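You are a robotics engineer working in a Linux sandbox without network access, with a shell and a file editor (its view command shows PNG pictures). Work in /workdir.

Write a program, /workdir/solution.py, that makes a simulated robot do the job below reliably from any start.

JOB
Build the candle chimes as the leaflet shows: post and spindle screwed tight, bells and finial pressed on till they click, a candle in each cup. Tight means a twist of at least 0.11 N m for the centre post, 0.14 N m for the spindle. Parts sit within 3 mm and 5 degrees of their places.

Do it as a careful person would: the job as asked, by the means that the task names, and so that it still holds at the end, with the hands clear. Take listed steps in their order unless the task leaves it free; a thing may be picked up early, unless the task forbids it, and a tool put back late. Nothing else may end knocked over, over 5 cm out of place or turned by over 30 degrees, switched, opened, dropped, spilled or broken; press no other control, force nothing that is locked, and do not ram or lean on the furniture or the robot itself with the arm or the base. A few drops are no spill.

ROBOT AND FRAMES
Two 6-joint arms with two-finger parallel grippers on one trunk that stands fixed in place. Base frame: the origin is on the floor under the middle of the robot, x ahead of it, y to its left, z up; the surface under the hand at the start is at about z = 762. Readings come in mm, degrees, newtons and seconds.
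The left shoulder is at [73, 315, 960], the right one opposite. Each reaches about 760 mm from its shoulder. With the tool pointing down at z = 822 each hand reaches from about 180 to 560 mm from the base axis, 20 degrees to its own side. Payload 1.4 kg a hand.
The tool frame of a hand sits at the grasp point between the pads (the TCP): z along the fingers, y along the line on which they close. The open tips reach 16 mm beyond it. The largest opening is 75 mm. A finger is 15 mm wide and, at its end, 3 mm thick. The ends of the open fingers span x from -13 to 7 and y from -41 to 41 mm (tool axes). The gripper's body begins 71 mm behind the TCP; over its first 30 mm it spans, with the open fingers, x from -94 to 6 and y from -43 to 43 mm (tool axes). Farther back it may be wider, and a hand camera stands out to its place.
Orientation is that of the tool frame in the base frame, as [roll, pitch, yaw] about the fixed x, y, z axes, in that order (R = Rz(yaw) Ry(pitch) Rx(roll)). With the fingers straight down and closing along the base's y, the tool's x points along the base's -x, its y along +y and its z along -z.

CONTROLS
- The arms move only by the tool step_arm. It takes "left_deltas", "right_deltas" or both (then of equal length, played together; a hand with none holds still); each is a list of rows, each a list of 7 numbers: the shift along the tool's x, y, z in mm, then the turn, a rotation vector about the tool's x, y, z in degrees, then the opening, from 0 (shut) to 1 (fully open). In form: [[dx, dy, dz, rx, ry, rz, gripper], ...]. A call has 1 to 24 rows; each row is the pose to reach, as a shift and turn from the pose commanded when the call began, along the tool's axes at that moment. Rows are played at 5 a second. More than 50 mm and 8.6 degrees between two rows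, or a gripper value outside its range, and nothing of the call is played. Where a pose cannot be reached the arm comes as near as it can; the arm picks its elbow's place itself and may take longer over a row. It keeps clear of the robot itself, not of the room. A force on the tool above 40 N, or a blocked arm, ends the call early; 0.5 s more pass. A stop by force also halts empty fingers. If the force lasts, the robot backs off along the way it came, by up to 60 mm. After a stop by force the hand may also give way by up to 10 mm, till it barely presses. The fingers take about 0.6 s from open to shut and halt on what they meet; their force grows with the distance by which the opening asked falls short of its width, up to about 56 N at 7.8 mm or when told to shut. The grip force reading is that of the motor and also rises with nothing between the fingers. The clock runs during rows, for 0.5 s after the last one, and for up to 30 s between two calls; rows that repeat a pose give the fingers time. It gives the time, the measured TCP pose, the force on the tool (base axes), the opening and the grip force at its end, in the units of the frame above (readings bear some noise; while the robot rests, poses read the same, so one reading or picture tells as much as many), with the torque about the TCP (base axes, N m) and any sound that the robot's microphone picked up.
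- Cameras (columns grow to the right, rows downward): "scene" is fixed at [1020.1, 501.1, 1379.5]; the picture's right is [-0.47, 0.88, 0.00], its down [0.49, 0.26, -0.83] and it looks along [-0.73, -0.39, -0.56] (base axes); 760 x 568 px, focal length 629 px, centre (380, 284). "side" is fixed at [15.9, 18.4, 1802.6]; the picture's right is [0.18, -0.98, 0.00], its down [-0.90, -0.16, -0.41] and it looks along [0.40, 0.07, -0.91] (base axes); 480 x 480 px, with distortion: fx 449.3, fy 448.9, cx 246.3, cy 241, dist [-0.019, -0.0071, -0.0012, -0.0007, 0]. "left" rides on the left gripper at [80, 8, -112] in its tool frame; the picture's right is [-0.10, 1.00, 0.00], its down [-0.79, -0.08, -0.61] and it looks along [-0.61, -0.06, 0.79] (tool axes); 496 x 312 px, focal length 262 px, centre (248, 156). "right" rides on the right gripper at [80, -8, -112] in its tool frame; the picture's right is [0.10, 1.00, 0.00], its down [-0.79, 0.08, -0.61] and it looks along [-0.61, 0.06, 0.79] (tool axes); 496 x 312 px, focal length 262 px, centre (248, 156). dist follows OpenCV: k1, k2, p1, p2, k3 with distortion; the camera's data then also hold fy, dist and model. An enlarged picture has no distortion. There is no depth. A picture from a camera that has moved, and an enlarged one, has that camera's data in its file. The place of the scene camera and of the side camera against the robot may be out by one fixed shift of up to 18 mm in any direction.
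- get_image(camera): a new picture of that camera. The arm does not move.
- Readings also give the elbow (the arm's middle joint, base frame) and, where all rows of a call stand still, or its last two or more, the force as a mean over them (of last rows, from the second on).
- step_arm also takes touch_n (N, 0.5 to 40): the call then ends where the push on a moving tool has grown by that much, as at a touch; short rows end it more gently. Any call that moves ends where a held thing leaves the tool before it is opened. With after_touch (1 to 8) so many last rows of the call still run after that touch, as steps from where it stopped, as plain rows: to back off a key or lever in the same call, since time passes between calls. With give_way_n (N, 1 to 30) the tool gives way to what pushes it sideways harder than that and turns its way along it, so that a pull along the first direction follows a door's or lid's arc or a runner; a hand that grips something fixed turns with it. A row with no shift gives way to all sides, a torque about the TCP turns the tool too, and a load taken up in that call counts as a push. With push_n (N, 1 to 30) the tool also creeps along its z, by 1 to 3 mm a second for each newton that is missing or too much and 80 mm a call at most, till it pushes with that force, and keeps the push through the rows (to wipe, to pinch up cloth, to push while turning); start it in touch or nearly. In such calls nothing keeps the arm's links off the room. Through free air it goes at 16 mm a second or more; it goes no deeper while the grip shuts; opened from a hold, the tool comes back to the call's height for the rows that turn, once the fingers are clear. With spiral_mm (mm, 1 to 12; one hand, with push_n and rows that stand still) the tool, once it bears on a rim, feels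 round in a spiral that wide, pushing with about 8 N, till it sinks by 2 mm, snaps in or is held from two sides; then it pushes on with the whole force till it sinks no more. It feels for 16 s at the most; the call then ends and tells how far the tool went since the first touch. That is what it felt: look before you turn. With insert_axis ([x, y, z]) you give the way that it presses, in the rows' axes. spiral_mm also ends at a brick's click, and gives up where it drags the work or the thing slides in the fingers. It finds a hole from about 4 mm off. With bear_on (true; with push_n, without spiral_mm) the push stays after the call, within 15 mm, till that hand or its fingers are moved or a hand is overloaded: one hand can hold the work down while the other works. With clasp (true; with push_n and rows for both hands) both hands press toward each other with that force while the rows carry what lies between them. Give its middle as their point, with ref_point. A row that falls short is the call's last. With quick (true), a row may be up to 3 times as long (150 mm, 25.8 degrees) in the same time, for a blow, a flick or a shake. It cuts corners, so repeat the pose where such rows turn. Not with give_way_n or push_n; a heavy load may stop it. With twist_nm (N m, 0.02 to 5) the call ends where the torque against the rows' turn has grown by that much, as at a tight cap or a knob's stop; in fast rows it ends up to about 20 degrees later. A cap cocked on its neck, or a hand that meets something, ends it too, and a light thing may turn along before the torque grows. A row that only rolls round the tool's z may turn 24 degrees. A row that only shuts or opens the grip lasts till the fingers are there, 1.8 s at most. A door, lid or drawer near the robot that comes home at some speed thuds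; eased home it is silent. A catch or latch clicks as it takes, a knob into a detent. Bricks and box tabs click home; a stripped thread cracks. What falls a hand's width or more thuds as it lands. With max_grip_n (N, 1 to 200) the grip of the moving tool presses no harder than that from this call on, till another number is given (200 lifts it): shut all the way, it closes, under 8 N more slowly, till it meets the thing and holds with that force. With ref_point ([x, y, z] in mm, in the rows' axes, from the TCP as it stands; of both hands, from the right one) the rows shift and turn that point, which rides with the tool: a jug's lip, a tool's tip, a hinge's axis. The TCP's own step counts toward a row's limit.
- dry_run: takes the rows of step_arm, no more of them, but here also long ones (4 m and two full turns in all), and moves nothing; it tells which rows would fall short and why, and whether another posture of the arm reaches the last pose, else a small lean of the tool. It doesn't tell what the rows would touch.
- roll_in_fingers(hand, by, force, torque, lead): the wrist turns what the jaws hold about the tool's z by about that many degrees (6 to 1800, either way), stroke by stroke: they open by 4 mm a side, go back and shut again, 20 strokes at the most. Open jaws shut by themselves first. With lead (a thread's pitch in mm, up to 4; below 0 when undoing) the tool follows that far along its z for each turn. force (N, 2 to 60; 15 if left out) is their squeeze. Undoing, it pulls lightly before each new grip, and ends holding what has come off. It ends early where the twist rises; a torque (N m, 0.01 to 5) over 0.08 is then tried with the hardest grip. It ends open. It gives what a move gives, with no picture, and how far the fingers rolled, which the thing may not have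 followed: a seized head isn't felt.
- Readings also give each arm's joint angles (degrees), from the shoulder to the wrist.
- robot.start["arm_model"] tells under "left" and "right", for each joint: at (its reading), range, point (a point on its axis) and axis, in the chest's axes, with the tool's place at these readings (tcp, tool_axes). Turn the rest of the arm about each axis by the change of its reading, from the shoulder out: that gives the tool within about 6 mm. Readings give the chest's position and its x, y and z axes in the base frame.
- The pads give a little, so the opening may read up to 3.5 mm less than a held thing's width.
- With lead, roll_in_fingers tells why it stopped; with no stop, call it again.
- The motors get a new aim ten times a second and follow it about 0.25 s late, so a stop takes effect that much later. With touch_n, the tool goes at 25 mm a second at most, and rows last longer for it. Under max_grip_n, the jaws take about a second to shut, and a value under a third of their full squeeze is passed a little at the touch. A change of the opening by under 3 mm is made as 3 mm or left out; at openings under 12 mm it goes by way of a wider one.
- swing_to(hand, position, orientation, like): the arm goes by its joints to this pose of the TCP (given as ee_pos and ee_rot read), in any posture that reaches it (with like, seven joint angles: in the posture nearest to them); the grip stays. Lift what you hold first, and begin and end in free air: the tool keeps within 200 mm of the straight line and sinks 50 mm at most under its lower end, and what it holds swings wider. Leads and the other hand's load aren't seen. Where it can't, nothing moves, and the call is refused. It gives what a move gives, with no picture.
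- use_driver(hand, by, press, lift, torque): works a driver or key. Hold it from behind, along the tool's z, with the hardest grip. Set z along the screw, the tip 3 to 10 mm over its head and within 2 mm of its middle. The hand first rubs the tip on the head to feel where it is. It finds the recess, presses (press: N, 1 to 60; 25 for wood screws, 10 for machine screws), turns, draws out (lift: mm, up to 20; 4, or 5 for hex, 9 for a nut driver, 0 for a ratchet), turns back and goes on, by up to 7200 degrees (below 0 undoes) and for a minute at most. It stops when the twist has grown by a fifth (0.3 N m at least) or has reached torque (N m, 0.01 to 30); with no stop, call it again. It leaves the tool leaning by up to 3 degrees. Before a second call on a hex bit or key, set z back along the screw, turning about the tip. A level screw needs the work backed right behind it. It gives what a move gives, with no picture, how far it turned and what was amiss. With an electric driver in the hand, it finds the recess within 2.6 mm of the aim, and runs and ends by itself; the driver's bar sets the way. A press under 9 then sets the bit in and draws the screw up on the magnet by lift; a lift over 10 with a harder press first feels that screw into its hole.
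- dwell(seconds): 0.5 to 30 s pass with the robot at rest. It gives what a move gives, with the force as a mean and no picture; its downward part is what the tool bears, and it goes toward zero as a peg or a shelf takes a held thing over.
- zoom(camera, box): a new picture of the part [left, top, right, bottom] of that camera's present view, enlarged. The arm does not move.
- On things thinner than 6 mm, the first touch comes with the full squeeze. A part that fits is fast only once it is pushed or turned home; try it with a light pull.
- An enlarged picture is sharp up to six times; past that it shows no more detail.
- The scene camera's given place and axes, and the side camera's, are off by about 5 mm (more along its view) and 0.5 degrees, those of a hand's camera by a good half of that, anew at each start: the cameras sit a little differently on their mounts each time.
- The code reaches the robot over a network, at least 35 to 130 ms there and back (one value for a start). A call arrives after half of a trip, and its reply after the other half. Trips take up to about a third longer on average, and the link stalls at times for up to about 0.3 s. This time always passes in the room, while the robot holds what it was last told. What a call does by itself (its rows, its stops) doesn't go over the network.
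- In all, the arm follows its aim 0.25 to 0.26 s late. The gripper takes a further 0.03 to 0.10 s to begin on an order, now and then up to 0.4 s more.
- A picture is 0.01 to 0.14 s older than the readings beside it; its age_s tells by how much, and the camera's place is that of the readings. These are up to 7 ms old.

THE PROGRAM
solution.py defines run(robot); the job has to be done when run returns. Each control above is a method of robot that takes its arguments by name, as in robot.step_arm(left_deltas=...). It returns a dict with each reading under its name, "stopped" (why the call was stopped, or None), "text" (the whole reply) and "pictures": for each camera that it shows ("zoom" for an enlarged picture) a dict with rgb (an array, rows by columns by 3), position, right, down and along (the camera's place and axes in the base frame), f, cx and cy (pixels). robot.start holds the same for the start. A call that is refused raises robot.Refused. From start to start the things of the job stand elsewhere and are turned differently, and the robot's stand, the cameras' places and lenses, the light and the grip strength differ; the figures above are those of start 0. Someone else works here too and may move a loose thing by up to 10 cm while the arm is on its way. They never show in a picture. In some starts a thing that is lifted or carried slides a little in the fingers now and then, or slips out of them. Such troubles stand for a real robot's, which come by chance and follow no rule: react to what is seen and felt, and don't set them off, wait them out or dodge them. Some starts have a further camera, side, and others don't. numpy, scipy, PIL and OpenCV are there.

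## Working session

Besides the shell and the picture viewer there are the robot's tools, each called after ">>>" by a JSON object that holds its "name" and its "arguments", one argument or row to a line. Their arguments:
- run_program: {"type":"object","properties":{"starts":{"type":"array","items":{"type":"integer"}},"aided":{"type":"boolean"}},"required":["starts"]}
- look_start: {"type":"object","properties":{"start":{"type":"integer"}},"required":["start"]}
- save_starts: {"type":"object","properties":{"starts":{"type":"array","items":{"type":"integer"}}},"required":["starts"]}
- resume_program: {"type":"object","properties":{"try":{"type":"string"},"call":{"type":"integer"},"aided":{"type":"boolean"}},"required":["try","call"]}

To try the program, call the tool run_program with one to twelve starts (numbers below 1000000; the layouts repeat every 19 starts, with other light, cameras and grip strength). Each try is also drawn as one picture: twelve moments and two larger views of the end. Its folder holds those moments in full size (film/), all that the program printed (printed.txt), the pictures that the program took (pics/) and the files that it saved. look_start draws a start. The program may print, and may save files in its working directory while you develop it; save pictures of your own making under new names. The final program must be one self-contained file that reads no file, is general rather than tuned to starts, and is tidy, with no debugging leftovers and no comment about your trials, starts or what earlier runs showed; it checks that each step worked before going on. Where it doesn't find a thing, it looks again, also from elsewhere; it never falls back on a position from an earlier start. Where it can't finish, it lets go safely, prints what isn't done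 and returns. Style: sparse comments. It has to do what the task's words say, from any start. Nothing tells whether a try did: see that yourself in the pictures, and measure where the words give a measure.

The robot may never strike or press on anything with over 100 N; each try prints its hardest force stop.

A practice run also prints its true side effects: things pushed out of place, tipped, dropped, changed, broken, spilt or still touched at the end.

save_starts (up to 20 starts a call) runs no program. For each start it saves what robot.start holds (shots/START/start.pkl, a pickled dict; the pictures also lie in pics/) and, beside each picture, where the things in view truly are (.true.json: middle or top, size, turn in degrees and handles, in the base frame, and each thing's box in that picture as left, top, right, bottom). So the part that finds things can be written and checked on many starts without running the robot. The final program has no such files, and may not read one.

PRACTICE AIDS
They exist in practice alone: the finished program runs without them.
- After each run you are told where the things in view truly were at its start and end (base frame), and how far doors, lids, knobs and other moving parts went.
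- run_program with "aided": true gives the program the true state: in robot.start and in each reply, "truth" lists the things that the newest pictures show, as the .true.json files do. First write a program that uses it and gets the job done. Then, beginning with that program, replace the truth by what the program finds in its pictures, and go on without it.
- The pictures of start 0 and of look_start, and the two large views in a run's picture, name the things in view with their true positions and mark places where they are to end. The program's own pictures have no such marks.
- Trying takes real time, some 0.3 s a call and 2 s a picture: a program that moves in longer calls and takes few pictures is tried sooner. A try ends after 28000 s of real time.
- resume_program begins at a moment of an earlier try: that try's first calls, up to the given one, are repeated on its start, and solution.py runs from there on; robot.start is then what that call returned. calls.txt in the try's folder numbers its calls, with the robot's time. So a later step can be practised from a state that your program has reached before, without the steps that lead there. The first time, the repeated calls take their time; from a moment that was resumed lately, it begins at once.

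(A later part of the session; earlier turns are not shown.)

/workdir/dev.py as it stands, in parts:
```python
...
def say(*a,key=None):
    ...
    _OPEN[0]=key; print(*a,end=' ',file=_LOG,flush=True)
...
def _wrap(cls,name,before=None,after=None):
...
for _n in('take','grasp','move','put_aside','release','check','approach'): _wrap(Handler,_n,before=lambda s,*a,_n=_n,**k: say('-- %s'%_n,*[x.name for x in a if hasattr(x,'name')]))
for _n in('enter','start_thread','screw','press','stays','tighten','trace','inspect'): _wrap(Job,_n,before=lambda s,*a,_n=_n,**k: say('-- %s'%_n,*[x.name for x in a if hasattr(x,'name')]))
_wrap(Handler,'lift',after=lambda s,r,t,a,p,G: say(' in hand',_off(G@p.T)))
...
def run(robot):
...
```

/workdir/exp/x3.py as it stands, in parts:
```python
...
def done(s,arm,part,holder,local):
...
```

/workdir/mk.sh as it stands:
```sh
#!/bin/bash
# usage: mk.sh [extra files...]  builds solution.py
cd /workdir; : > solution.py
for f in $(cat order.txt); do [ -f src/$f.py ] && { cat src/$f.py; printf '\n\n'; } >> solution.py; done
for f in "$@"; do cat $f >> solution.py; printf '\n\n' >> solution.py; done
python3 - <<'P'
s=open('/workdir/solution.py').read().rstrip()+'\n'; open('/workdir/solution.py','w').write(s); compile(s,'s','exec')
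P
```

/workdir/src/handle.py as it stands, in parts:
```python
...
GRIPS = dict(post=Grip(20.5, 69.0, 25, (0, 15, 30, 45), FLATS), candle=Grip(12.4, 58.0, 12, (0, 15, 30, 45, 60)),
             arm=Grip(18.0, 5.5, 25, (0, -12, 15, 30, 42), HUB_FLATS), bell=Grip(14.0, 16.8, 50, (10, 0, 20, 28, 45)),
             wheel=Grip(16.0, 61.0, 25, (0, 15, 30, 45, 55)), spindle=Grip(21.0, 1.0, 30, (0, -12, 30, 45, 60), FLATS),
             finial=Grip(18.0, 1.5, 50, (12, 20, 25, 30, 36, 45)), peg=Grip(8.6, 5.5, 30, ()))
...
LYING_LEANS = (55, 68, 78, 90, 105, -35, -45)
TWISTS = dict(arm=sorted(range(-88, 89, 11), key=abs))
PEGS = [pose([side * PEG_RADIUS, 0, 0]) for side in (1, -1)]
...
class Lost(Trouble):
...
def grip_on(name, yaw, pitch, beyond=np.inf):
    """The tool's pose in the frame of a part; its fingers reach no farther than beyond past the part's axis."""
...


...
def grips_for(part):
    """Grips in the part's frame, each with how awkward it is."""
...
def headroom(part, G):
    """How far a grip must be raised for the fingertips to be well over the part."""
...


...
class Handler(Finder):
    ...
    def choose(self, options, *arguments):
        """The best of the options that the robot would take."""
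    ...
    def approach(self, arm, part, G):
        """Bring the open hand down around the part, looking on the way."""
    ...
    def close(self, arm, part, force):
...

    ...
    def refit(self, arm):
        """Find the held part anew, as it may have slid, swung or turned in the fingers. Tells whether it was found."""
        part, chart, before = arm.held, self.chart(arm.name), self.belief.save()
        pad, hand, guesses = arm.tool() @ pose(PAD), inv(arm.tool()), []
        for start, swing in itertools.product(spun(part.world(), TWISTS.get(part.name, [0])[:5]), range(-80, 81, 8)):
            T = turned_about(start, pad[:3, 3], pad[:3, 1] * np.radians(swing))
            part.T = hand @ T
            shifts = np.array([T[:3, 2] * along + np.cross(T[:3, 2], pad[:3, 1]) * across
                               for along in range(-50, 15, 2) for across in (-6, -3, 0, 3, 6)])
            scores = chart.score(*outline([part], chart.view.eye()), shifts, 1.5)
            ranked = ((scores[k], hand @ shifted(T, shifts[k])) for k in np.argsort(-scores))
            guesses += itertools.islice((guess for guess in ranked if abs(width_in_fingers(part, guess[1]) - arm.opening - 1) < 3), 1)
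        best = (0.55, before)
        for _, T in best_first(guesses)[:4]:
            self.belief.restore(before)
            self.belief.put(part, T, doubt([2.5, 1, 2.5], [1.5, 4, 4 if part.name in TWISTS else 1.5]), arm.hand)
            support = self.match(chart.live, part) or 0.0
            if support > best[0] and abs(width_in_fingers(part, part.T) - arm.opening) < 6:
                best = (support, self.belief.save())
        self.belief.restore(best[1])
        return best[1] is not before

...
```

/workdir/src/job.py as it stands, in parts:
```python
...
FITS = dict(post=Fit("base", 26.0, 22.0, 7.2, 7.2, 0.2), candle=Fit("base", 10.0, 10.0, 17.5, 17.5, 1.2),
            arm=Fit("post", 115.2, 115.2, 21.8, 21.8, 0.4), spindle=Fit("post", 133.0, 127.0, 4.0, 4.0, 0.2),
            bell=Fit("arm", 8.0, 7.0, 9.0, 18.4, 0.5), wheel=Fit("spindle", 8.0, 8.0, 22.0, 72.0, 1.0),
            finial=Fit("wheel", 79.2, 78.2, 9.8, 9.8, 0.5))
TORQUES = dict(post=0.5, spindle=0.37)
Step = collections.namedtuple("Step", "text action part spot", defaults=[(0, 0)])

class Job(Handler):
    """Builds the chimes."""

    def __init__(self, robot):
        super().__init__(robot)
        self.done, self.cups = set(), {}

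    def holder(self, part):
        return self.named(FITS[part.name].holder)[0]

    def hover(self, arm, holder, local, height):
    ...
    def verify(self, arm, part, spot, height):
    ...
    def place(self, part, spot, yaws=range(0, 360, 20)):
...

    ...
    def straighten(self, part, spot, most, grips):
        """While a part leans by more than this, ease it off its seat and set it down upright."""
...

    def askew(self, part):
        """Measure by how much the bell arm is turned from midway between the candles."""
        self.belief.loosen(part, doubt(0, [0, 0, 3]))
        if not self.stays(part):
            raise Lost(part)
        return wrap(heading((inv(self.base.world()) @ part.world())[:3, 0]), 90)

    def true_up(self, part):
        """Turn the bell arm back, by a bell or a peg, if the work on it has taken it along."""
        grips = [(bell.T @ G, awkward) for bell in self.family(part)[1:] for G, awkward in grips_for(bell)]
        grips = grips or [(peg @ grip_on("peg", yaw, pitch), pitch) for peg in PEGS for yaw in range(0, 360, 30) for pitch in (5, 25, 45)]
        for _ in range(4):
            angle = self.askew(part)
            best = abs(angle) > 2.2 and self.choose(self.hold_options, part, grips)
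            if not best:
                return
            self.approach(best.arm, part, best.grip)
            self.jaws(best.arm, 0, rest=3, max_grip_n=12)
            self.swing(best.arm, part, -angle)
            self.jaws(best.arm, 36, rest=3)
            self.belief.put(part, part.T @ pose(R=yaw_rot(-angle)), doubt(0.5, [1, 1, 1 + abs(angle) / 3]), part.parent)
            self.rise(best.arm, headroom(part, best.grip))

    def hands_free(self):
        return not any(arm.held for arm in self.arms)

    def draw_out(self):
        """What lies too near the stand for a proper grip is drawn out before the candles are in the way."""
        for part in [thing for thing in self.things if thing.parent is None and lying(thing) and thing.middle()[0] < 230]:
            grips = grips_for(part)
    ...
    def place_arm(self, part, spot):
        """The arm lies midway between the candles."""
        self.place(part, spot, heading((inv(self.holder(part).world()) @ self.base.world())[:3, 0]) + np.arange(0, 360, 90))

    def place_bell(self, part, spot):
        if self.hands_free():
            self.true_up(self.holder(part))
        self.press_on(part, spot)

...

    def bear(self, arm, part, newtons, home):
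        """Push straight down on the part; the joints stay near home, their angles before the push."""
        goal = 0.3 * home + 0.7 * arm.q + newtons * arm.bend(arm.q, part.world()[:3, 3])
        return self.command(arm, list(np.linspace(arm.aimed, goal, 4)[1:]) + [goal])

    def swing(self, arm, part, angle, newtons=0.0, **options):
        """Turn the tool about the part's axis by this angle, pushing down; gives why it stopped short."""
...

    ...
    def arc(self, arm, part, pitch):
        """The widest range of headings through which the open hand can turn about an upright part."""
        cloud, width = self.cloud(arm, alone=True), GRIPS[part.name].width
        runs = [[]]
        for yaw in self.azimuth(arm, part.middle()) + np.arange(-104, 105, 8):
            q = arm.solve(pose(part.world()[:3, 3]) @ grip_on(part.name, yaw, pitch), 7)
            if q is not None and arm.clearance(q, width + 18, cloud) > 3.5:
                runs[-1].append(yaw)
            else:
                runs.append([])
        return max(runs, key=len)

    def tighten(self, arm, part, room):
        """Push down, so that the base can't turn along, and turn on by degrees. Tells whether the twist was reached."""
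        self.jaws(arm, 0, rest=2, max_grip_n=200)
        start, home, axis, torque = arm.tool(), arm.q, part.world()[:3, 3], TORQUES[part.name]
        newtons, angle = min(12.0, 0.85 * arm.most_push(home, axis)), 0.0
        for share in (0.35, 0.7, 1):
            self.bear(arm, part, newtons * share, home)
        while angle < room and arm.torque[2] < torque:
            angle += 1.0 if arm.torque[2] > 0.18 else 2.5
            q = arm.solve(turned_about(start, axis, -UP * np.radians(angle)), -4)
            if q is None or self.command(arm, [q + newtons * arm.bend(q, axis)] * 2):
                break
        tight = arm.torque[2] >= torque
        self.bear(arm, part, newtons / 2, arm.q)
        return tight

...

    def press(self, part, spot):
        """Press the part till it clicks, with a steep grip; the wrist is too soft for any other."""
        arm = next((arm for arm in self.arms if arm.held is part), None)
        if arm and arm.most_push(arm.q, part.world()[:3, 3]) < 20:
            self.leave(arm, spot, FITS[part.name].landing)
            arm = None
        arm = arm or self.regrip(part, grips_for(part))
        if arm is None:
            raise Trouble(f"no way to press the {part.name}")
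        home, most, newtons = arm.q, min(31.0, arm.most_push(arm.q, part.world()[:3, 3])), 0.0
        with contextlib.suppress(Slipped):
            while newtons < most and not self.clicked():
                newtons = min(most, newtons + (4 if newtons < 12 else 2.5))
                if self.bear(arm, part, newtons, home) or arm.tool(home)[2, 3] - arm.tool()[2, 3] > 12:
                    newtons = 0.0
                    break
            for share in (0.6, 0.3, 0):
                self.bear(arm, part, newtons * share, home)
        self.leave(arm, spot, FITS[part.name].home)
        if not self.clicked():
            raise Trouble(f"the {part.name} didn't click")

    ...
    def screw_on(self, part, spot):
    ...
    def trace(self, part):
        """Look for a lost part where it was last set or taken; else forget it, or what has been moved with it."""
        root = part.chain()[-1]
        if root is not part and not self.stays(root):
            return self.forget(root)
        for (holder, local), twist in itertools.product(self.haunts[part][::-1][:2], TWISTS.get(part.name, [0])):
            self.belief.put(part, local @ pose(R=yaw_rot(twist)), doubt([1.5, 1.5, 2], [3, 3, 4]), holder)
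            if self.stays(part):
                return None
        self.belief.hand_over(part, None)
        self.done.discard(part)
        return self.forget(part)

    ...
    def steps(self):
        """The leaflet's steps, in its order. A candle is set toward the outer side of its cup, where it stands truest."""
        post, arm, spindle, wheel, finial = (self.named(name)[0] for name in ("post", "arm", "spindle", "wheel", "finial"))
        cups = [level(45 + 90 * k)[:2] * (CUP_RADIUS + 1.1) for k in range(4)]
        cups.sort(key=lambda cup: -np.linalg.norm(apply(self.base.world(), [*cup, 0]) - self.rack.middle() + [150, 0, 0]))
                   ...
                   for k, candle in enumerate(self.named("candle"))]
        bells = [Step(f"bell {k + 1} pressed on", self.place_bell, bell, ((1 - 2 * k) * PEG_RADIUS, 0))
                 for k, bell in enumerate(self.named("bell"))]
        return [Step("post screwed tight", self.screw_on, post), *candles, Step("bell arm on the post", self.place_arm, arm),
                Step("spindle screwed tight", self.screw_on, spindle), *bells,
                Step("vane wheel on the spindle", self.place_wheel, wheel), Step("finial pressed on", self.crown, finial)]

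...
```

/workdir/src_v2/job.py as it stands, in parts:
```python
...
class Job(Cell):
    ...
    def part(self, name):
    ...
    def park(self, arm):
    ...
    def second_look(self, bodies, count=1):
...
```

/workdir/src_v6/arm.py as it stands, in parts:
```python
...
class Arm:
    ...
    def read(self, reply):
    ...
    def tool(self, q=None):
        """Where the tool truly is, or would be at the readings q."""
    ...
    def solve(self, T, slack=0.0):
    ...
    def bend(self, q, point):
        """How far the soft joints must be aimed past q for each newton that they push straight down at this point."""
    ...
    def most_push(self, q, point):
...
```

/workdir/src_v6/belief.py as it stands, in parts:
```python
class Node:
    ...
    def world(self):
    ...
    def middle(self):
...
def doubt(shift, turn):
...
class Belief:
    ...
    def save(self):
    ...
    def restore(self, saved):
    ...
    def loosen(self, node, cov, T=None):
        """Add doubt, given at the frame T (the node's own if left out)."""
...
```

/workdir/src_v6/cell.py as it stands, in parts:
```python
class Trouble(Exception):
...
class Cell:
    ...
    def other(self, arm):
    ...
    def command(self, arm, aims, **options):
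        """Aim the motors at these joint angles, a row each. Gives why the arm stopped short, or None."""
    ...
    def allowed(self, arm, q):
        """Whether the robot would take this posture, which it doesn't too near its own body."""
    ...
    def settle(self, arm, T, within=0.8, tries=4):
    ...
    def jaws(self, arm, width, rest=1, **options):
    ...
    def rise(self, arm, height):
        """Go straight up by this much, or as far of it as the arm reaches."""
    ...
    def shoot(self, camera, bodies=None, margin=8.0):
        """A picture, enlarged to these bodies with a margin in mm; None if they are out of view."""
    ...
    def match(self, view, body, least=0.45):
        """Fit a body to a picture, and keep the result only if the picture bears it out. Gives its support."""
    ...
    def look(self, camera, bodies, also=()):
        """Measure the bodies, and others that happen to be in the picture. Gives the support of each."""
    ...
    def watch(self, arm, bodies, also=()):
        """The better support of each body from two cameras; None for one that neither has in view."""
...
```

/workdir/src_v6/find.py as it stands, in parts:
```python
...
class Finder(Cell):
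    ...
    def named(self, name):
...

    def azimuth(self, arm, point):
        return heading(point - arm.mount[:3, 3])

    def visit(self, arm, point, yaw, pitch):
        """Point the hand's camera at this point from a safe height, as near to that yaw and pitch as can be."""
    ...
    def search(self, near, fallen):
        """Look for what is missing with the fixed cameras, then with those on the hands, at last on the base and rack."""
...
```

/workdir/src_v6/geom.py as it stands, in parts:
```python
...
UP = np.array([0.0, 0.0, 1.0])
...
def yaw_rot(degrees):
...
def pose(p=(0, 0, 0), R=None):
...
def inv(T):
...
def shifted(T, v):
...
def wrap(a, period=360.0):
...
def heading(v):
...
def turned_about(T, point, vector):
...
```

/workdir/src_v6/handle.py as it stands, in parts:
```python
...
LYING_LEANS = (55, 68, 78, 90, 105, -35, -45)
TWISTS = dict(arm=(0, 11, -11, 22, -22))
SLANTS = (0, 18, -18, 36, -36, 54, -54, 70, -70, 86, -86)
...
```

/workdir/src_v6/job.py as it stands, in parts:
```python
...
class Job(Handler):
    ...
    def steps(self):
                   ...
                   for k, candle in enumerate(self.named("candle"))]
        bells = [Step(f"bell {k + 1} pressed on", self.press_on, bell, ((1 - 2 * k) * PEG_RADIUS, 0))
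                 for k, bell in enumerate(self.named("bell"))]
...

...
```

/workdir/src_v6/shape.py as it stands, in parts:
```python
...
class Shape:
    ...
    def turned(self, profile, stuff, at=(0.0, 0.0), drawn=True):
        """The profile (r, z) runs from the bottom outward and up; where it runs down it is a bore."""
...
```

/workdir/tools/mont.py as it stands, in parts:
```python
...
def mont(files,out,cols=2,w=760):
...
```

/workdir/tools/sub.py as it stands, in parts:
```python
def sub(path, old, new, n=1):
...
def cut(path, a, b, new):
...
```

```bash
cd /workdir && python3 - <<'E'
import re,glob
for d in sorted(glob.glob('runs/02[89]_*')+glob.glob('runs/03[0-2]*')):
    try: s=open(d+'/log.txt',errors='ignore').read()
    except: continue
    for m in re.finditer(r'-- screw spindle(.*?)(VERIFIED spindle|TROUBLE)',s,re.S):
        out=[]
        for l in re.findall(r'@\d+ (?:left|right):(.*)',m.group(1)):
            v=re.findall(r' arm (\d+)(!\d+)?',l)
            out.append(''.join(max(v,key=lambda x:int(x[0]))) if v else '-')
        print(d[5:],' '.join(out))
E
grep -an "TROUBLE\|STEP\|DROP" runs/031_start64/log.txt | sed -n '6,16p' | cut -c1-140
```

```text
028_start33 9 19 - 12 67 70 71 66 64 68 63 67 65 67 69 21 22 18 30
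028_start35 86 89 - 88 88 87 87 89 88 89 87 85 87 83 88 87 86 89 88 85 81
028_start36 83!4 80 - 76 76 77 75 75 76 75 74 70 73 73 70 77 77 79 77 79 80 77 80
028_start39 80 75 - 85 81 88 86 88 88 86 86 89 84 86 82 84 84 87 74
028_start40 83 68 - 81 78 78 78 78 79 79 79 78 78 75 75 78 69
028_start43 76 85 - 86 86 86 86 86 85 85 84 84 84 83 82 80 87
028_start45 91 89 - 83 81 82 80 83 82 82 82 82 84 82 71 76 83
028_start48 86 73 - 73 74 75 75 73 77 74 73 72 73 73 73 73 74 72 84
029_start38 57 57 - 81 83 82 81 80 78 78 79 80 81 79 81 81 77 88
029_start41 83 69 - 54 60 65 69 70 74 68 73 77 74 75 77 76 66!3
029_start42 88 86 - 85 85 80 31 81 86 30 30 29 33 32 20 22 37 82
029_start44 80 84 - 79 79 77 78 77 78 80 77 78 76 76 75 76 84
029_start46 35 50 - 69 58 69 68 72 71 70 75 72 74 72 71 72 74 66
029_start53 - 68 - 75 70 73 74 72 75 73 77 76 77 78 74 76 77
029_start59 92 72 - 85 74 75 76 77 77 77 71 77 77 77 78 74 78
029_start68 86 78 - 78 80 81 81 81 81 79 82 80 80 78 82 82 82
030_start51 86 78 - 74 77 79 76 78 78 78 76 75 78 75 77 77 77 76
030_start52 79 73 - 78 79 77 79 79 77 77 78 77 78 79 78 80 81 72
030_start54 87 87 - 86 85 86 87 88 87 88 88 88 87 87 88 89 88 88 88 89 83
030_start55 89 74 - 86 85 85 84 85 85 84 87 86 85 87 85 86 85 85 85 85
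031_start58 81 69 - 81 87 84 85 86 85 84 85 84 85 84 83 85 83 86 85 78
031_start60 89 65 - 76 70 72 70 72 75 73 74 77 68 76 73 75 85
031_start61 87 84 - 81 80 81 82 83 81 81 81 86 81 85 80 83 90
031_start63 76 87 - 73!4 41 42 41 39 48!3 43!3 48!3 46 44 43 46 41!3 38
031_start64 60 33 - 29 36!4 36!4 39!4 74 75 77 75 78 75 80 78 79 74
031_start65 63 84 - 81 79 79 79 80 80 81 80 79 81 80 81 80 73
032_start70 82 88 - 81 81 82 84 83 81 83 82 82 83 82 82 82 84 81
032_start71 90 80 - 77 74 80 81 82 79 79 79 78 83 78 78 27 21 2
032_start72 21 81!4 - 82 82 79 80 83 82 81 82 83 80 79 82 82 78
032_start73 87 79 - 80 79 80 79 80 80 80 82 80 80 79 79 78 80 79 80 80 92
032_start78 90 71 - 80 80 78 80 81 80 78 81 81 78 81 79 76 76
032_start79 89 66 - 75 76 79 79 79 79 80 80 79 77 76 75 78 72
032_start87 77 70 - 72 73 73 74 71 71 71 74 70 71 73 72 71 83
032_start94 73 69 - 77 75 74 75 77 77 76 78 77 77 76 75 77 75 85
362:STEP 1 candle 1 in its cup 
415:STEP 2 candle 2 in its cup 
474:STEP 3 candle 3 in its cup 
532:STEP 4 candle 4 in its cup 
555:DROP candle from [402.3  -5.  923.1] base [380.2 -47.9 778.9] 
559:TROUBLE Slipped('dropped') t602 #444 l:2422 <take:1808 <bring:1925 <place:1954 <place_candle:2000 <perform:2220 <build:2245 
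587:STEP 4 candle 4 in its cup 
602:TROUBLE Lost("the candle isn't where it was") t636 #471 check:1710 <approach:1729 <grasp:1750 <lift:1768 <l:2407 <move:1817 <take:1804 <
630:STEP 4 candle 4 in its cup 
645:TROUBLE Lost("the candle isn't where it was") t669 #496 check:1710 <approach:1729 <grasp:1750 <lift:1768 <l:2407 <move:1817 <take:1804 <
673:STEP 4 candle 4 in its cup 
```

```bash
cd /workdir && ls runs/029_start42 | grep -av "^v0\|^c0\|^v1\|^c1\|^ck_" ; python3 - <<'E'
import re,glob,subprocess
fs=[]
for d,ks in (('028_start33',(14,16)),('029_start42',(8,10,15)),('031_start63',(3,6,)),('031_start64',(3,8))):
    s=open('runs/'+d+'/log.txt',errors='ignore').read()
    m=re.search(r'-- screw spindle(.*?)(VERIFIED spindle|TROUBLE)',s,re.S)
    L=re.findall(r'@(\d+) (left|right):(.*)',m.group(1))
    for k in ks:
        n,c,t=L[k]; f='runs/%s/v%04d_%s.jpg'%(d,int(n),c); fs.append(f); print(d,n,t[:200])
subprocess.run(['python3','tools/mont.py','/tmp/m.jpg','3','620']+fs)
E
```

```text
calls.pkl
calls.txt
film
film.png
log.txt
pics
printed.txt
solution.py
028_start33 629  fing 56/0.0 fing 60/0.0 post 85/1.8 spin 74/0.3 base 76/0.4 cand 47!4/2.3 cand 68/0.7 arm 69/0.5 bell 65/0.3 
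028_start33 647  fing 55/0.0 fing 59/0.0 post 67/1.6 post 70/2.5 spin 74/1.5 base 84/0.8 cand 40!4/1.6 cand 71/0.6 arm 22/0.3 bell 61/0.5 
029_start42 600  fing 76/0.0 fing 77/0.0 post 64/1.1 post 61/0.8 spin 87/0.6 base 95/0.7 cand 94/0.7 arm 86/0.4 bell 81/0.3 bell 79/0.4 
029_start42 617  fing 78/0.0 fing 82/0.0 post 61/1.0 post 59/1.0 spin 84/0.7 base 77/0.3 cand 8/0.3 arm 30/0.3 bell 82/1.1 bell 87/0.7 
029_start42 661  fing 77/0.0 fing 82/0.0 post 58/0.6 post 66/1.2 spin 89/1.1 base 76/0.1 cand 4/0.9 arm 22/0.2 bell 80/0.8 bell 83/1.2 
031_start63 936  fing 77/0.0 fing 83/0.0 post 83/7.1 spin 80/0.5 base 65!3/0.2 arm 73!4/0.4 fini 82/2.0 cand 27/0.0 cand 16/0.2 cand 8/0.3 bell 80/0.4 bell 77/0.7 base 68!4/5.7 arm 67!5/3.5 fini 59/1.6 cand 74!4/1.2 
031_start63 962  fing 75/0.0 fing 80/0.0 post 84/0.6 spin 83/0.7 base 83/0.2 arm 34/0.6 fini 86/0.4 cand 92/0.1 cand 90/0.1 bell 86/0.1 bell 93/0.3 base 83/0.5 arm 41/1.0 fini 86/0.3 cand 92/0.1 cand 91/0.0 bell 86/0
031_start64 1152  fing 55/0.0 fing 85/0.0 post 75/3.4 spin 65/0.9 spin 68/1.0 base 95/1.2 arm 25/0.8 fini 84/0.3 cand 62/0.8 cand 86/0.2 bell 78/0.2 bell 71/0.1 base 97/3.0 arm 29/2.4 fini 81/1.0 cand 59/0.6 cand 87/0
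031_start64 1197  fing 61/0.0 fing 75/0.0 post 80/2.6 spin 76/0.3 base 96/0.5 arm 75/1.0 fini 82/1.5 cand 89/0.2 bell 74/0.2 bell 74/0.2 
```

View /tmp/m.jpg

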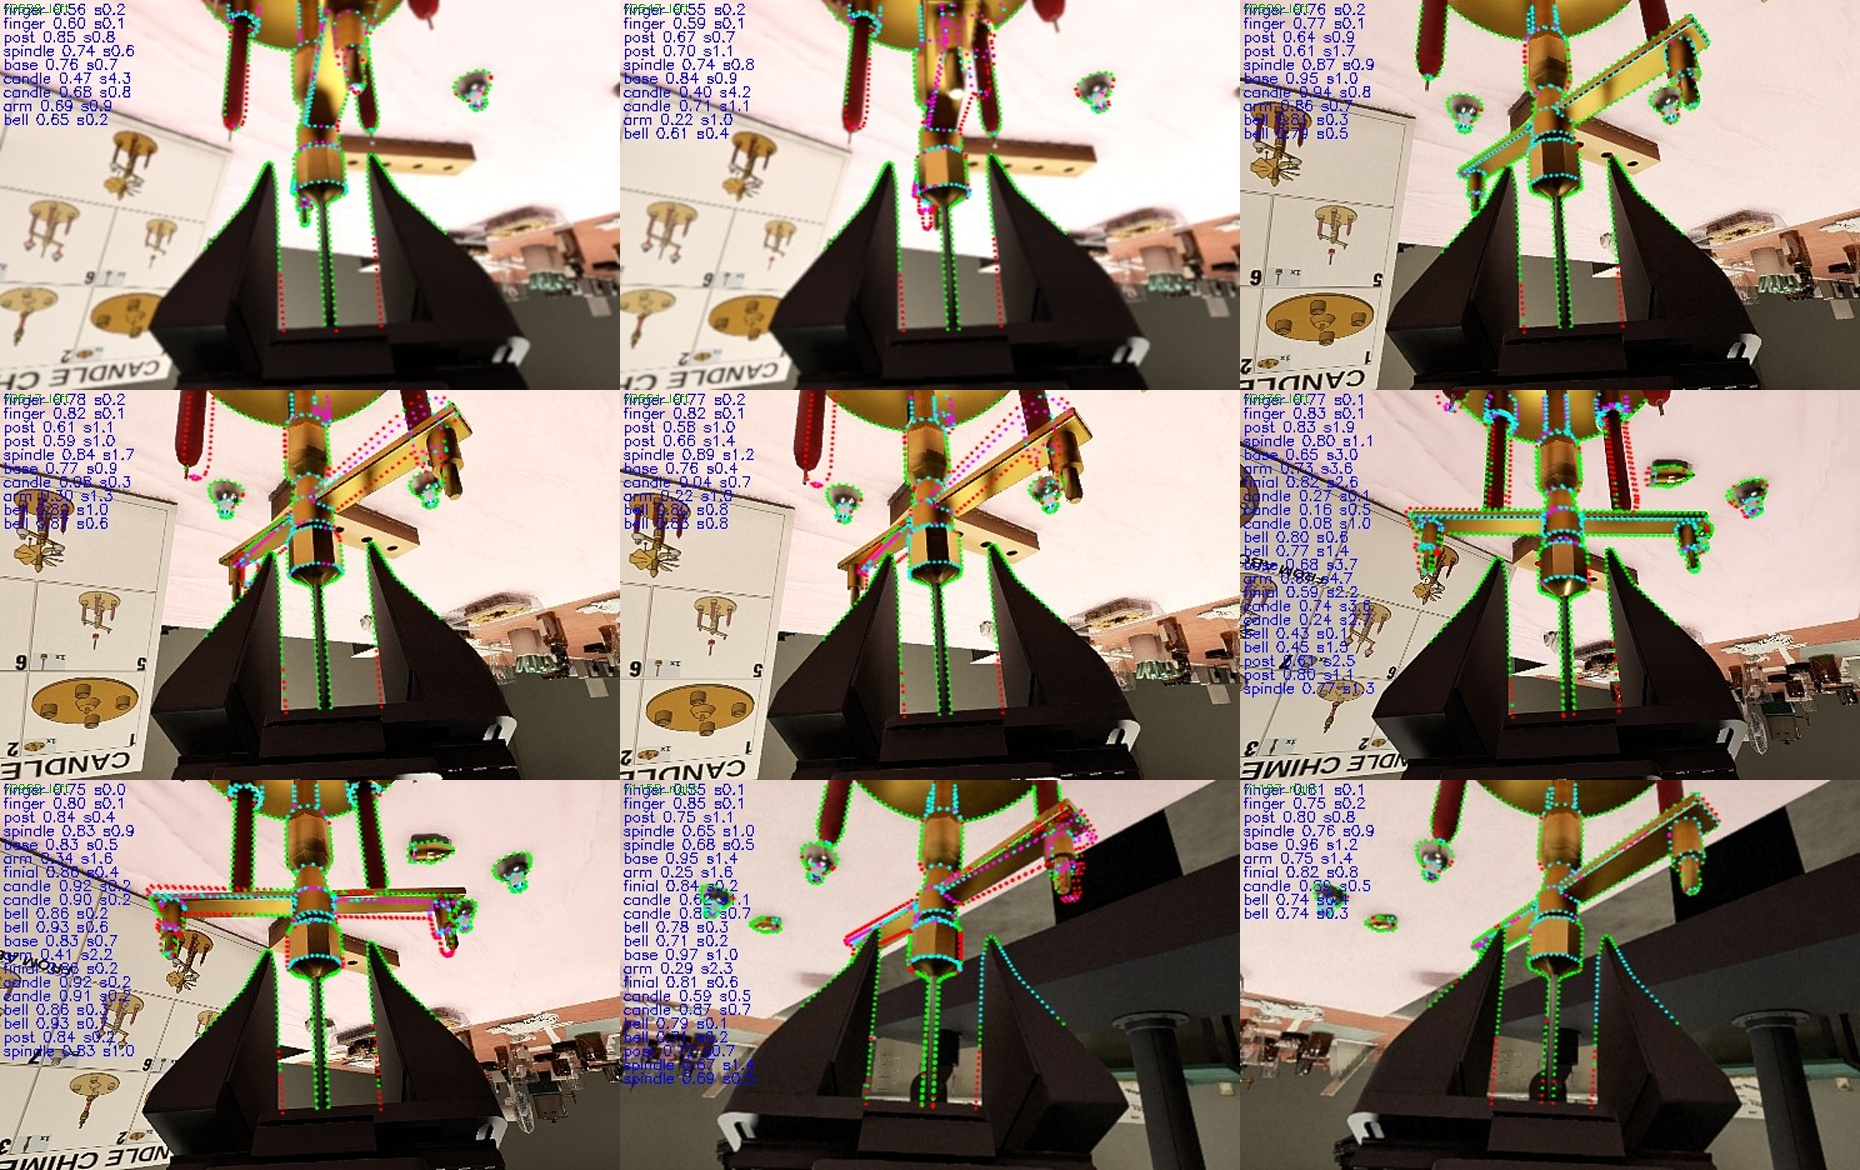

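```bash
cd /workdir && cat > /tmp/e2.py <<'E'
exec(open('/workdir/tools/sub.py').read())
J='/workdir/src/job.py'; H='/workdir/src/handle.py'; F='/workdir/src/find.py'
sub(H,'TWISTS = dict(arm=sorted(range(-88, 89, 11), key=abs))','TWISTS = dict(arm=(0, 11, -11, 22, -22))')
sub(H,'TWISTS.get(part.name, [0])[:5]','TWISTS.get(part.name, [0])')
sub(F,'''    def azimuth(self, arm, point):
''','''    def spin_to_fit(self, view, body, marks, most):
        """Turn the body about its axis, by so much at most, till these marks lie on the picture. Tells whether they do."""
        before, best = self.belief.save(), (0.4, None)
        for twist in sorted(range(-most, most + 1, 8), key=abs):
            self.belief.restore(before)
            body.T = body.T @ pose(R=yaw_rot(twist))
            self.belief.loosen(body, doubt(0, [0, 0, 3]))
            support = np.mean([self.match(view, mark) or 0.0 for mark in marks])
            if support > best[0]:
                best = (support, self.belief.save())
            if support > 0.7:
                break
        self.belief.restore(best[1] or before)
        return best[1] is not None

    def azimuth(self, arm, point):
''')
cut(J,'    def askew(','    def hands_free(','''    def askew(self, part):
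        """Measure by how much the bell arm is turned from midway between the candles."""
        arm = self.arms[int(part.middle()[1] < 0)]
        self.visit(arm, part.middle() - UP * 30, 0, 25)
        self.watch(arm, [self.base])
        view = self.shoot(arm.name, [self.base, part], 25)
        if not view or not self.spin_to_fit(view, self.base, [self.base, *self.cups], 40):
            raise Lost(self.base)
        if not self.spin_to_fit(view, part, [part], 88):
            raise Lost(part)
        self.second_look([self.base, part])
        return wrap(heading((inv(self.base.world()) @ part.world())[:3, 0]), 90)

    def true_up(self, part):
        """While the bell arm lies askew, turn it back by a peg."""
        grips = [(peg @ grip_on("peg", yaw, pitch), pitch) for peg in PEGS for yaw in range(0, 360, 30) for pitch in (5, 25, 45)]
        for _ in range(3):
            angle = self.askew(part)
            best = abs(angle) > 2.2 and self.choose(self.hold_options, part, grips)
            if not best:
                return
            self.approach(best.arm, part, best.grip)
            self.jaws(best.arm, 0, rest=3, max_grip_n=12)
            self.swing(best.arm, part, -angle)
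            self.jaws(best.arm, 36, rest=3)
            part.T = part.T @ pose(R=yaw_rot(-angle))
            self.rise(best.arm, headroom(part, best.grip))

''')
cut(J,'    def place_bell(','    def bear(','''    def place_spindle(self, part, spot):
        """The spindle clamps the bell arm. If it has taken the arm along, it is eased and tightened anew."""
        self.screw_on(part, spot)
        for _ in range(2):
            if abs(self.askew(self.named("arm")[0])) < 3.2:
                break
            self.slacken(part)
            self.true_up(self.named("arm")[0])
            self.screw(part)

    def place_wheel(self, part, spot):
        """Once the wheel is on, it bars the way to the candles."""
        for candle, cup in self.cups.items() if self.hands_free() else []:
            self.straighten(candle, cup, 2.6, grips_for(candle))
        self.place(part, spot)

''')
sub(J,''' + np.arange(0, 360, 90))
''',''' + np.arange(0, 360, 90))
        self.true_up(part)
''')
sub(J,'self.place_bell, bell,','self.press_on, bell,')
sub(J,'Step("spindle screwed tight", self.screw_on, spindle)','Step("spindle screwed tight", self.place_spindle, spindle)')
cut(J,'    def tighten(','    def press(','''    def station(self, part):
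        """Bring a hand down around a part that is to be turned. Gives the hand, its lean and the headings it can turn through."""
        arcs = [(arm, pitch, self.arc(arm, part, pitch)) for arm in self.arms for pitch in GRIPS[part.name].leans]
        arm, pitch, arc = max(arcs, key=lambda option: min(len(option[2]), 23) - abs(option[1]) / 10)
        self.park(self.other(arm))
        for end in (0, -1):
            while len(arc) > 4 and not self.allowed(arm, arm.solve(shifted(turning_grip(part, arc[end], pitch), -UP * 12), -30)):
                arc.pop(end)
        if len(arc) < 5:
            raise Trouble(f"no room to turn the {part.name}")
        arc = arc[(len(arc) - 23) // 2:][:23] if len(arc) > 23 else arc
        self.approach(arm, part, inv(part.world()) @ turning_grip(part, arc[len(arc) // 2], pitch))
        return arm, pitch, arc

    def clamp(self, arm, part):
        """Grip hard and push down, so that the base can't turn along. Gives the push."""
        self.jaws(arm, 0, rest=2, max_grip_n=200)
        home, newtons = arm.q, min(12.0, 0.85 * arm.most_push(arm.q, part.world()[:3, 3]))
        for share in (0.35, 0.7, 1):
            self.bear(arm, part, newtons * share, home)
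        return newtons

    def unclamp(self, arm, part, wrenched):
        self.bear(arm, part, 0, arm.q)
        self.jaws(arm, GRIPS[part.name].width + 20, rest=2)
        self.belief.loosen(part, doubt([0, 0, 0.5], [0, 0, 20]))
        self.belief.loosen(self.base, doubt([2, 2, 0], [0, 0, 7]) if wrenched else doubt([1, 1, 0], [0, 0, 1.5]))

    def tighten(self, arm, part, room):
        """Turn on by degrees. Tells whether the twist was reached."""
        start, axis, torque = arm.tool(), part.world()[:3, 3], TORQUES[part.name]
        newtons, angle = self.clamp(arm, part), 0.0
        while angle < room and arm.torque[2] < torque:
            angle += 1.0 if arm.torque[2] > 0.18 else 2.5
            q = arm.solve(turned_about(start, axis, -UP * np.radians(angle)), -4)
            if q is None or self.command(arm, [q + newtons * arm.bend(q, axis)] * 2):
                break
        tight = arm.torque[2] >= torque
        self.bear(arm, part, newtons / 2, arm.q)
        return tight

    def slacken(self, part):
        arm, _, arc = self.station(part)
        self.close(arm, part, 25)
        newtons = self.clamp(arm, part)
        self.swing(arm, part, (arc[-1] - arc[0]) / 2 - 8, newtons)
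        self.bear(arm, part, newtons / 2, arm.q)
        self.unclamp(arm, part, True)
        self.rise(arm, headroom(part, inv(part.world()) @ arm.tool()))

    def screw(self, part):
        """Turn the part down stroke by stroke till it is tight."""
        (arm, pitch, arc), pair = self.station(part), [part, self.holder(part)]

        def facing():
            return arc[0] + wrap(heading(arm.tool()[:3, 1]) - 90 - arc[0] - 90) + 90

        for _ in range(int(3000 / (arc[-1] - arc[0] - 10)) + 3):
            self.swing(arm, part, arc[-1] - facing())
            if not any(self.look(arm.name, pair, self.things)) and not any(self.second_look(pair)):
                raise Lost(part)
            self.settle(arm, turning_grip(part, facing(), pitch), 1.0, 3)
            self.close(arm, part, 25)
            self.bear(arm, part, 4, arm.q)
            stop = self.swing(arm, part, arc[0] + 8 - facing(), 4, twist_nm=0.18)
            tight = stop and self.tighten(arm, part, min(28, facing() - arc[0]))
            self.unclamp(arm, part, stop)
            if tight:
                self.rise(arm, headroom(part, inv(part.world()) @ arm.tool()))
                self.watch(arm, [self.base], self.things)
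                return self.verify(arm, part, (0, 0), FITS[part.name].home)
        raise Trouble(f"the {part.name} doesn't get tight")

''')
sub(J,'arm.solve(pose(part.world()[:3, 3]) @ grip_on(part.name, yaw, pitch), 7)','arm.solve(turning_grip(part, yaw, pitch), 7)')
sub(J,'''

class Job(Handler):''','''

def turning_grip(part, yaw, pitch):
    """The tool's pose on an upright part that is to be turned, with the fingertips well clear of what is under it."""
    return pose(part.world()[:3, 3] + UP * 2.5) @ grip_on(part.name, yaw, pitch)


class Job(Handler):''')
E
python3 /tmp/e2.py && sed -i "s/'tighten','trace'/'tighten','slacken','true_up','trace'/" dev.py && cat >> dev.py <<'E'
_wrap(Finder,'spin_to_fit',after=lambda s,r,t,v,b,*a: say(' spin',b.name,r,'yaw %.1f cpu%.1f'%(heading(b.world()[:3,0]),t)))
E
cat > exp/r71.py <<'E'
UNTIL=8
RESUME='/workdir/runs/032_start71/ck_7.pkl'
def HOOK(job):
    job.done.discard(job.named('spindle')[0])
    job.screw_on=lambda *a: None
E
./mk.sh dev.py exp/r71.py && echo ok
```

```text
ok
```

>>> {"name": "resume_program", "arguments": {
  "try": "032_start71",
  "call": 715,
  "aided": true
}}

```text
start 71: the program ran to its end; ended at 1012 s after 0 calls; force stops 0; side effects: none; picture: runs/034_start71/film.png
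truly, at the start (base frame, mm): chime base middle [404.0, 9.0, 779.0], turned 29.0 degrees; chime candle middle [521.0, 317.0, 818.0], turned -66.0 degrees; chime candle middle [539.0, 275.0, 818.0], turned -66.0 degrees; chime candle middle [557.0, 234.0, 818.0], turned -66.0 degrees; chime candle middle [575.0, 193.0, 818.0], turned -66.0 degrees; bell arm middle [310.0, -171.0, 775.0], turned -174.0 degrees; vane wheel middle [377.0, -323.0, 806.0], turned 99.0 degrees; centre post middle [558.0, -111.0, 830.0], turned -92.0 degrees; spindle middle [469.0, -170.0, 773.0], turned 58.0 degrees; bell middle [418.0, 220.0, 777.0], turned -60.0 degrees; bell middle [327.0, 365.0, 777.0], turned -115.0 degrees; flame finial middle [292.0, 265.0, 771.0], turned -129.0 degrees; leaflet middle [730.0, -147.0, 895.0], turned -96.0 degrees; candle rack middle [548.0, 255.0, 775.0], turned -66.0 degrees
truly, at the end (base frame, mm): chime base middle [404.0, 9.0, 779.0], turned 28.0 degrees; chime candle middle [420.0, 63.0, 822.0], turned -32.0 degrees; chime candle middle [351.0, 25.0, 822.0], turned -133.0 degrees; chime candle middle [459.0, -8.0, 822.0], turned -114.0 degrees; chime candle middle [389.0, -43.0, 822.0], turned -74.0 degrees; bell arm middle [404.0, 10.0, 912.0], turned -127.0 degrees; vane wheel middle [377.0, -323.0, 806.0], turned 99.0 degrees; centre post middle [404.0, 9.0, 853.0], turned -58.0 degrees; spindle middle [404.0, 9.0, 951.0], turned -151.0 degrees; bell middle [418.0, 220.0, 777.0], turned -60.0 degrees; bell middle [327.0, 365.0, 777.0], turned -115.0 degrees; flame finial middle [292.0, 265.0, 771.0], turned -129.0 degrees; travel candle middle [70.0, -620.0, 758.0], turned -168.0 degrees; tea light box middle [80.0, -720.0, 757.0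], turned 178.0 degrees; candle rack middle [546.0, 256.0, 775.0], turned -66.0 degrees; leaflet middle [730.0, -147.0, 895.0], turned -96.0 degrees
crash 6, in checkpoint
    _pk.dump((_N[0],s,extra),open('ck_%s.pkl'%tag,'wb')); s.robot=r; s.frames=fr; say('CHECKPOINT',tag,'call',_N[0],'t%.0f cpu%.0f'%(_T[0],_time.process_time()))
    ~~~~~~~~^^^^^^^^^^^^^^^^^^^^^^^^^^^^^^^^^^^^^^^^^^^^
AttributeError: Can't get local object 'HOOK.<locals>.<lambda>'
```

```bash
cd /workdir && cat > exp/r71.py <<'E'
UNTIL=8
RESUME='/workdir/runs/032_start71/ck_7.pkl'
def HOOK(job):
    job.done.discard(job.named('spindle')[0])
    Job.screw_on=lambda *a: None
E
./mk.sh dev.py exp/r71.py
```

```text
(no output)
```

>>> {"name": "resume_program", "arguments": {
  "try": "032_start71",
  "call": 715,
  "aided": true
}}

```text
start 71: the program ran to its end; ended at 1349 s after 280 calls; force stops 0; side effects: none; picture: runs/035_start71/film.png
truly, at the start (base frame, mm): chime base middle [404.0, 9.0, 779.0], turned 29.0 degrees; chime candle middle [521.0, 317.0, 818.0], turned -66.0 degrees; chime candle middle [539.0, 275.0, 818.0], turned -66.0 degrees; chime candle middle [557.0, 234.0, 818.0], turned -66.0 degrees; chime candle middle [575.0, 193.0, 818.0], turned -66.0 degrees; bell arm middle [310.0, -171.0, 775.0], turned -174.0 degrees; vane wheel middle [377.0, -323.0, 806.0], turned 99.0 degrees; centre post middle [558.0, -111.0, 830.0], turned -92.0 degrees; spindle middle [469.0, -170.0, 773.0], turned 58.0 degrees; bell middle [418.0, 220.0, 777.0], turned -60.0 degrees; bell middle [327.0, 365.0, 777.0], turned -115.0 degrees; flame finial middle [292.0, 265.0, 771.0], turned -129.0 degrees; leaflet middle [730.0, -147.0, 895.0], turned -96.0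 degrees; candle rack middle [548.0, 255.0, 775.0], turned -66.0 degrees
truly, at the end (base frame, mm): chime base middle [404.0, 9.0, 779.0], turned 29.0 degrees; chime candle middle [419.0, 63.0, 822.0], turned -31.0 degrees; chime candle middle [350.0, 24.0, 822.0], turned -132.0 degrees; chime candle middle [460.0, -7.0, 822.0], turned -113.0 degrees; chime candle middle [390.0, -44.0, 822.0], turned -72.0 degrees; bell arm middle [404.0, 10.0, 912.0], turned -126.0 degrees; vane wheel middle [377.0, -323.0, 806.0], turned 99.0 degrees; centre post middle [404.0, 9.0, 853.0], turned -56.0 degrees; spindle middle [404.0, 9.0, 951.0], turned -156.0 degrees; bell middle [418.0, 220.0, 777.0], turned -60.0 degrees; bell middle [438.0, 57.0, 921.0], turned -158.0 degrees; flame finial middle [292.0, 265.0, 771.0], turned -129.0 degrees; travel candle middle [70.0, -620.0, 758.0], turned -168.0 degrees; tea light box middle [80.0, -720.0, 757.0], turned 178.0 degrees; votive box middle [-35.0, -620.0, 761.0], turned 176.0 degrees; candle rack middle [546.0, 256.0, 775.0], turned -66.0 degrees
```

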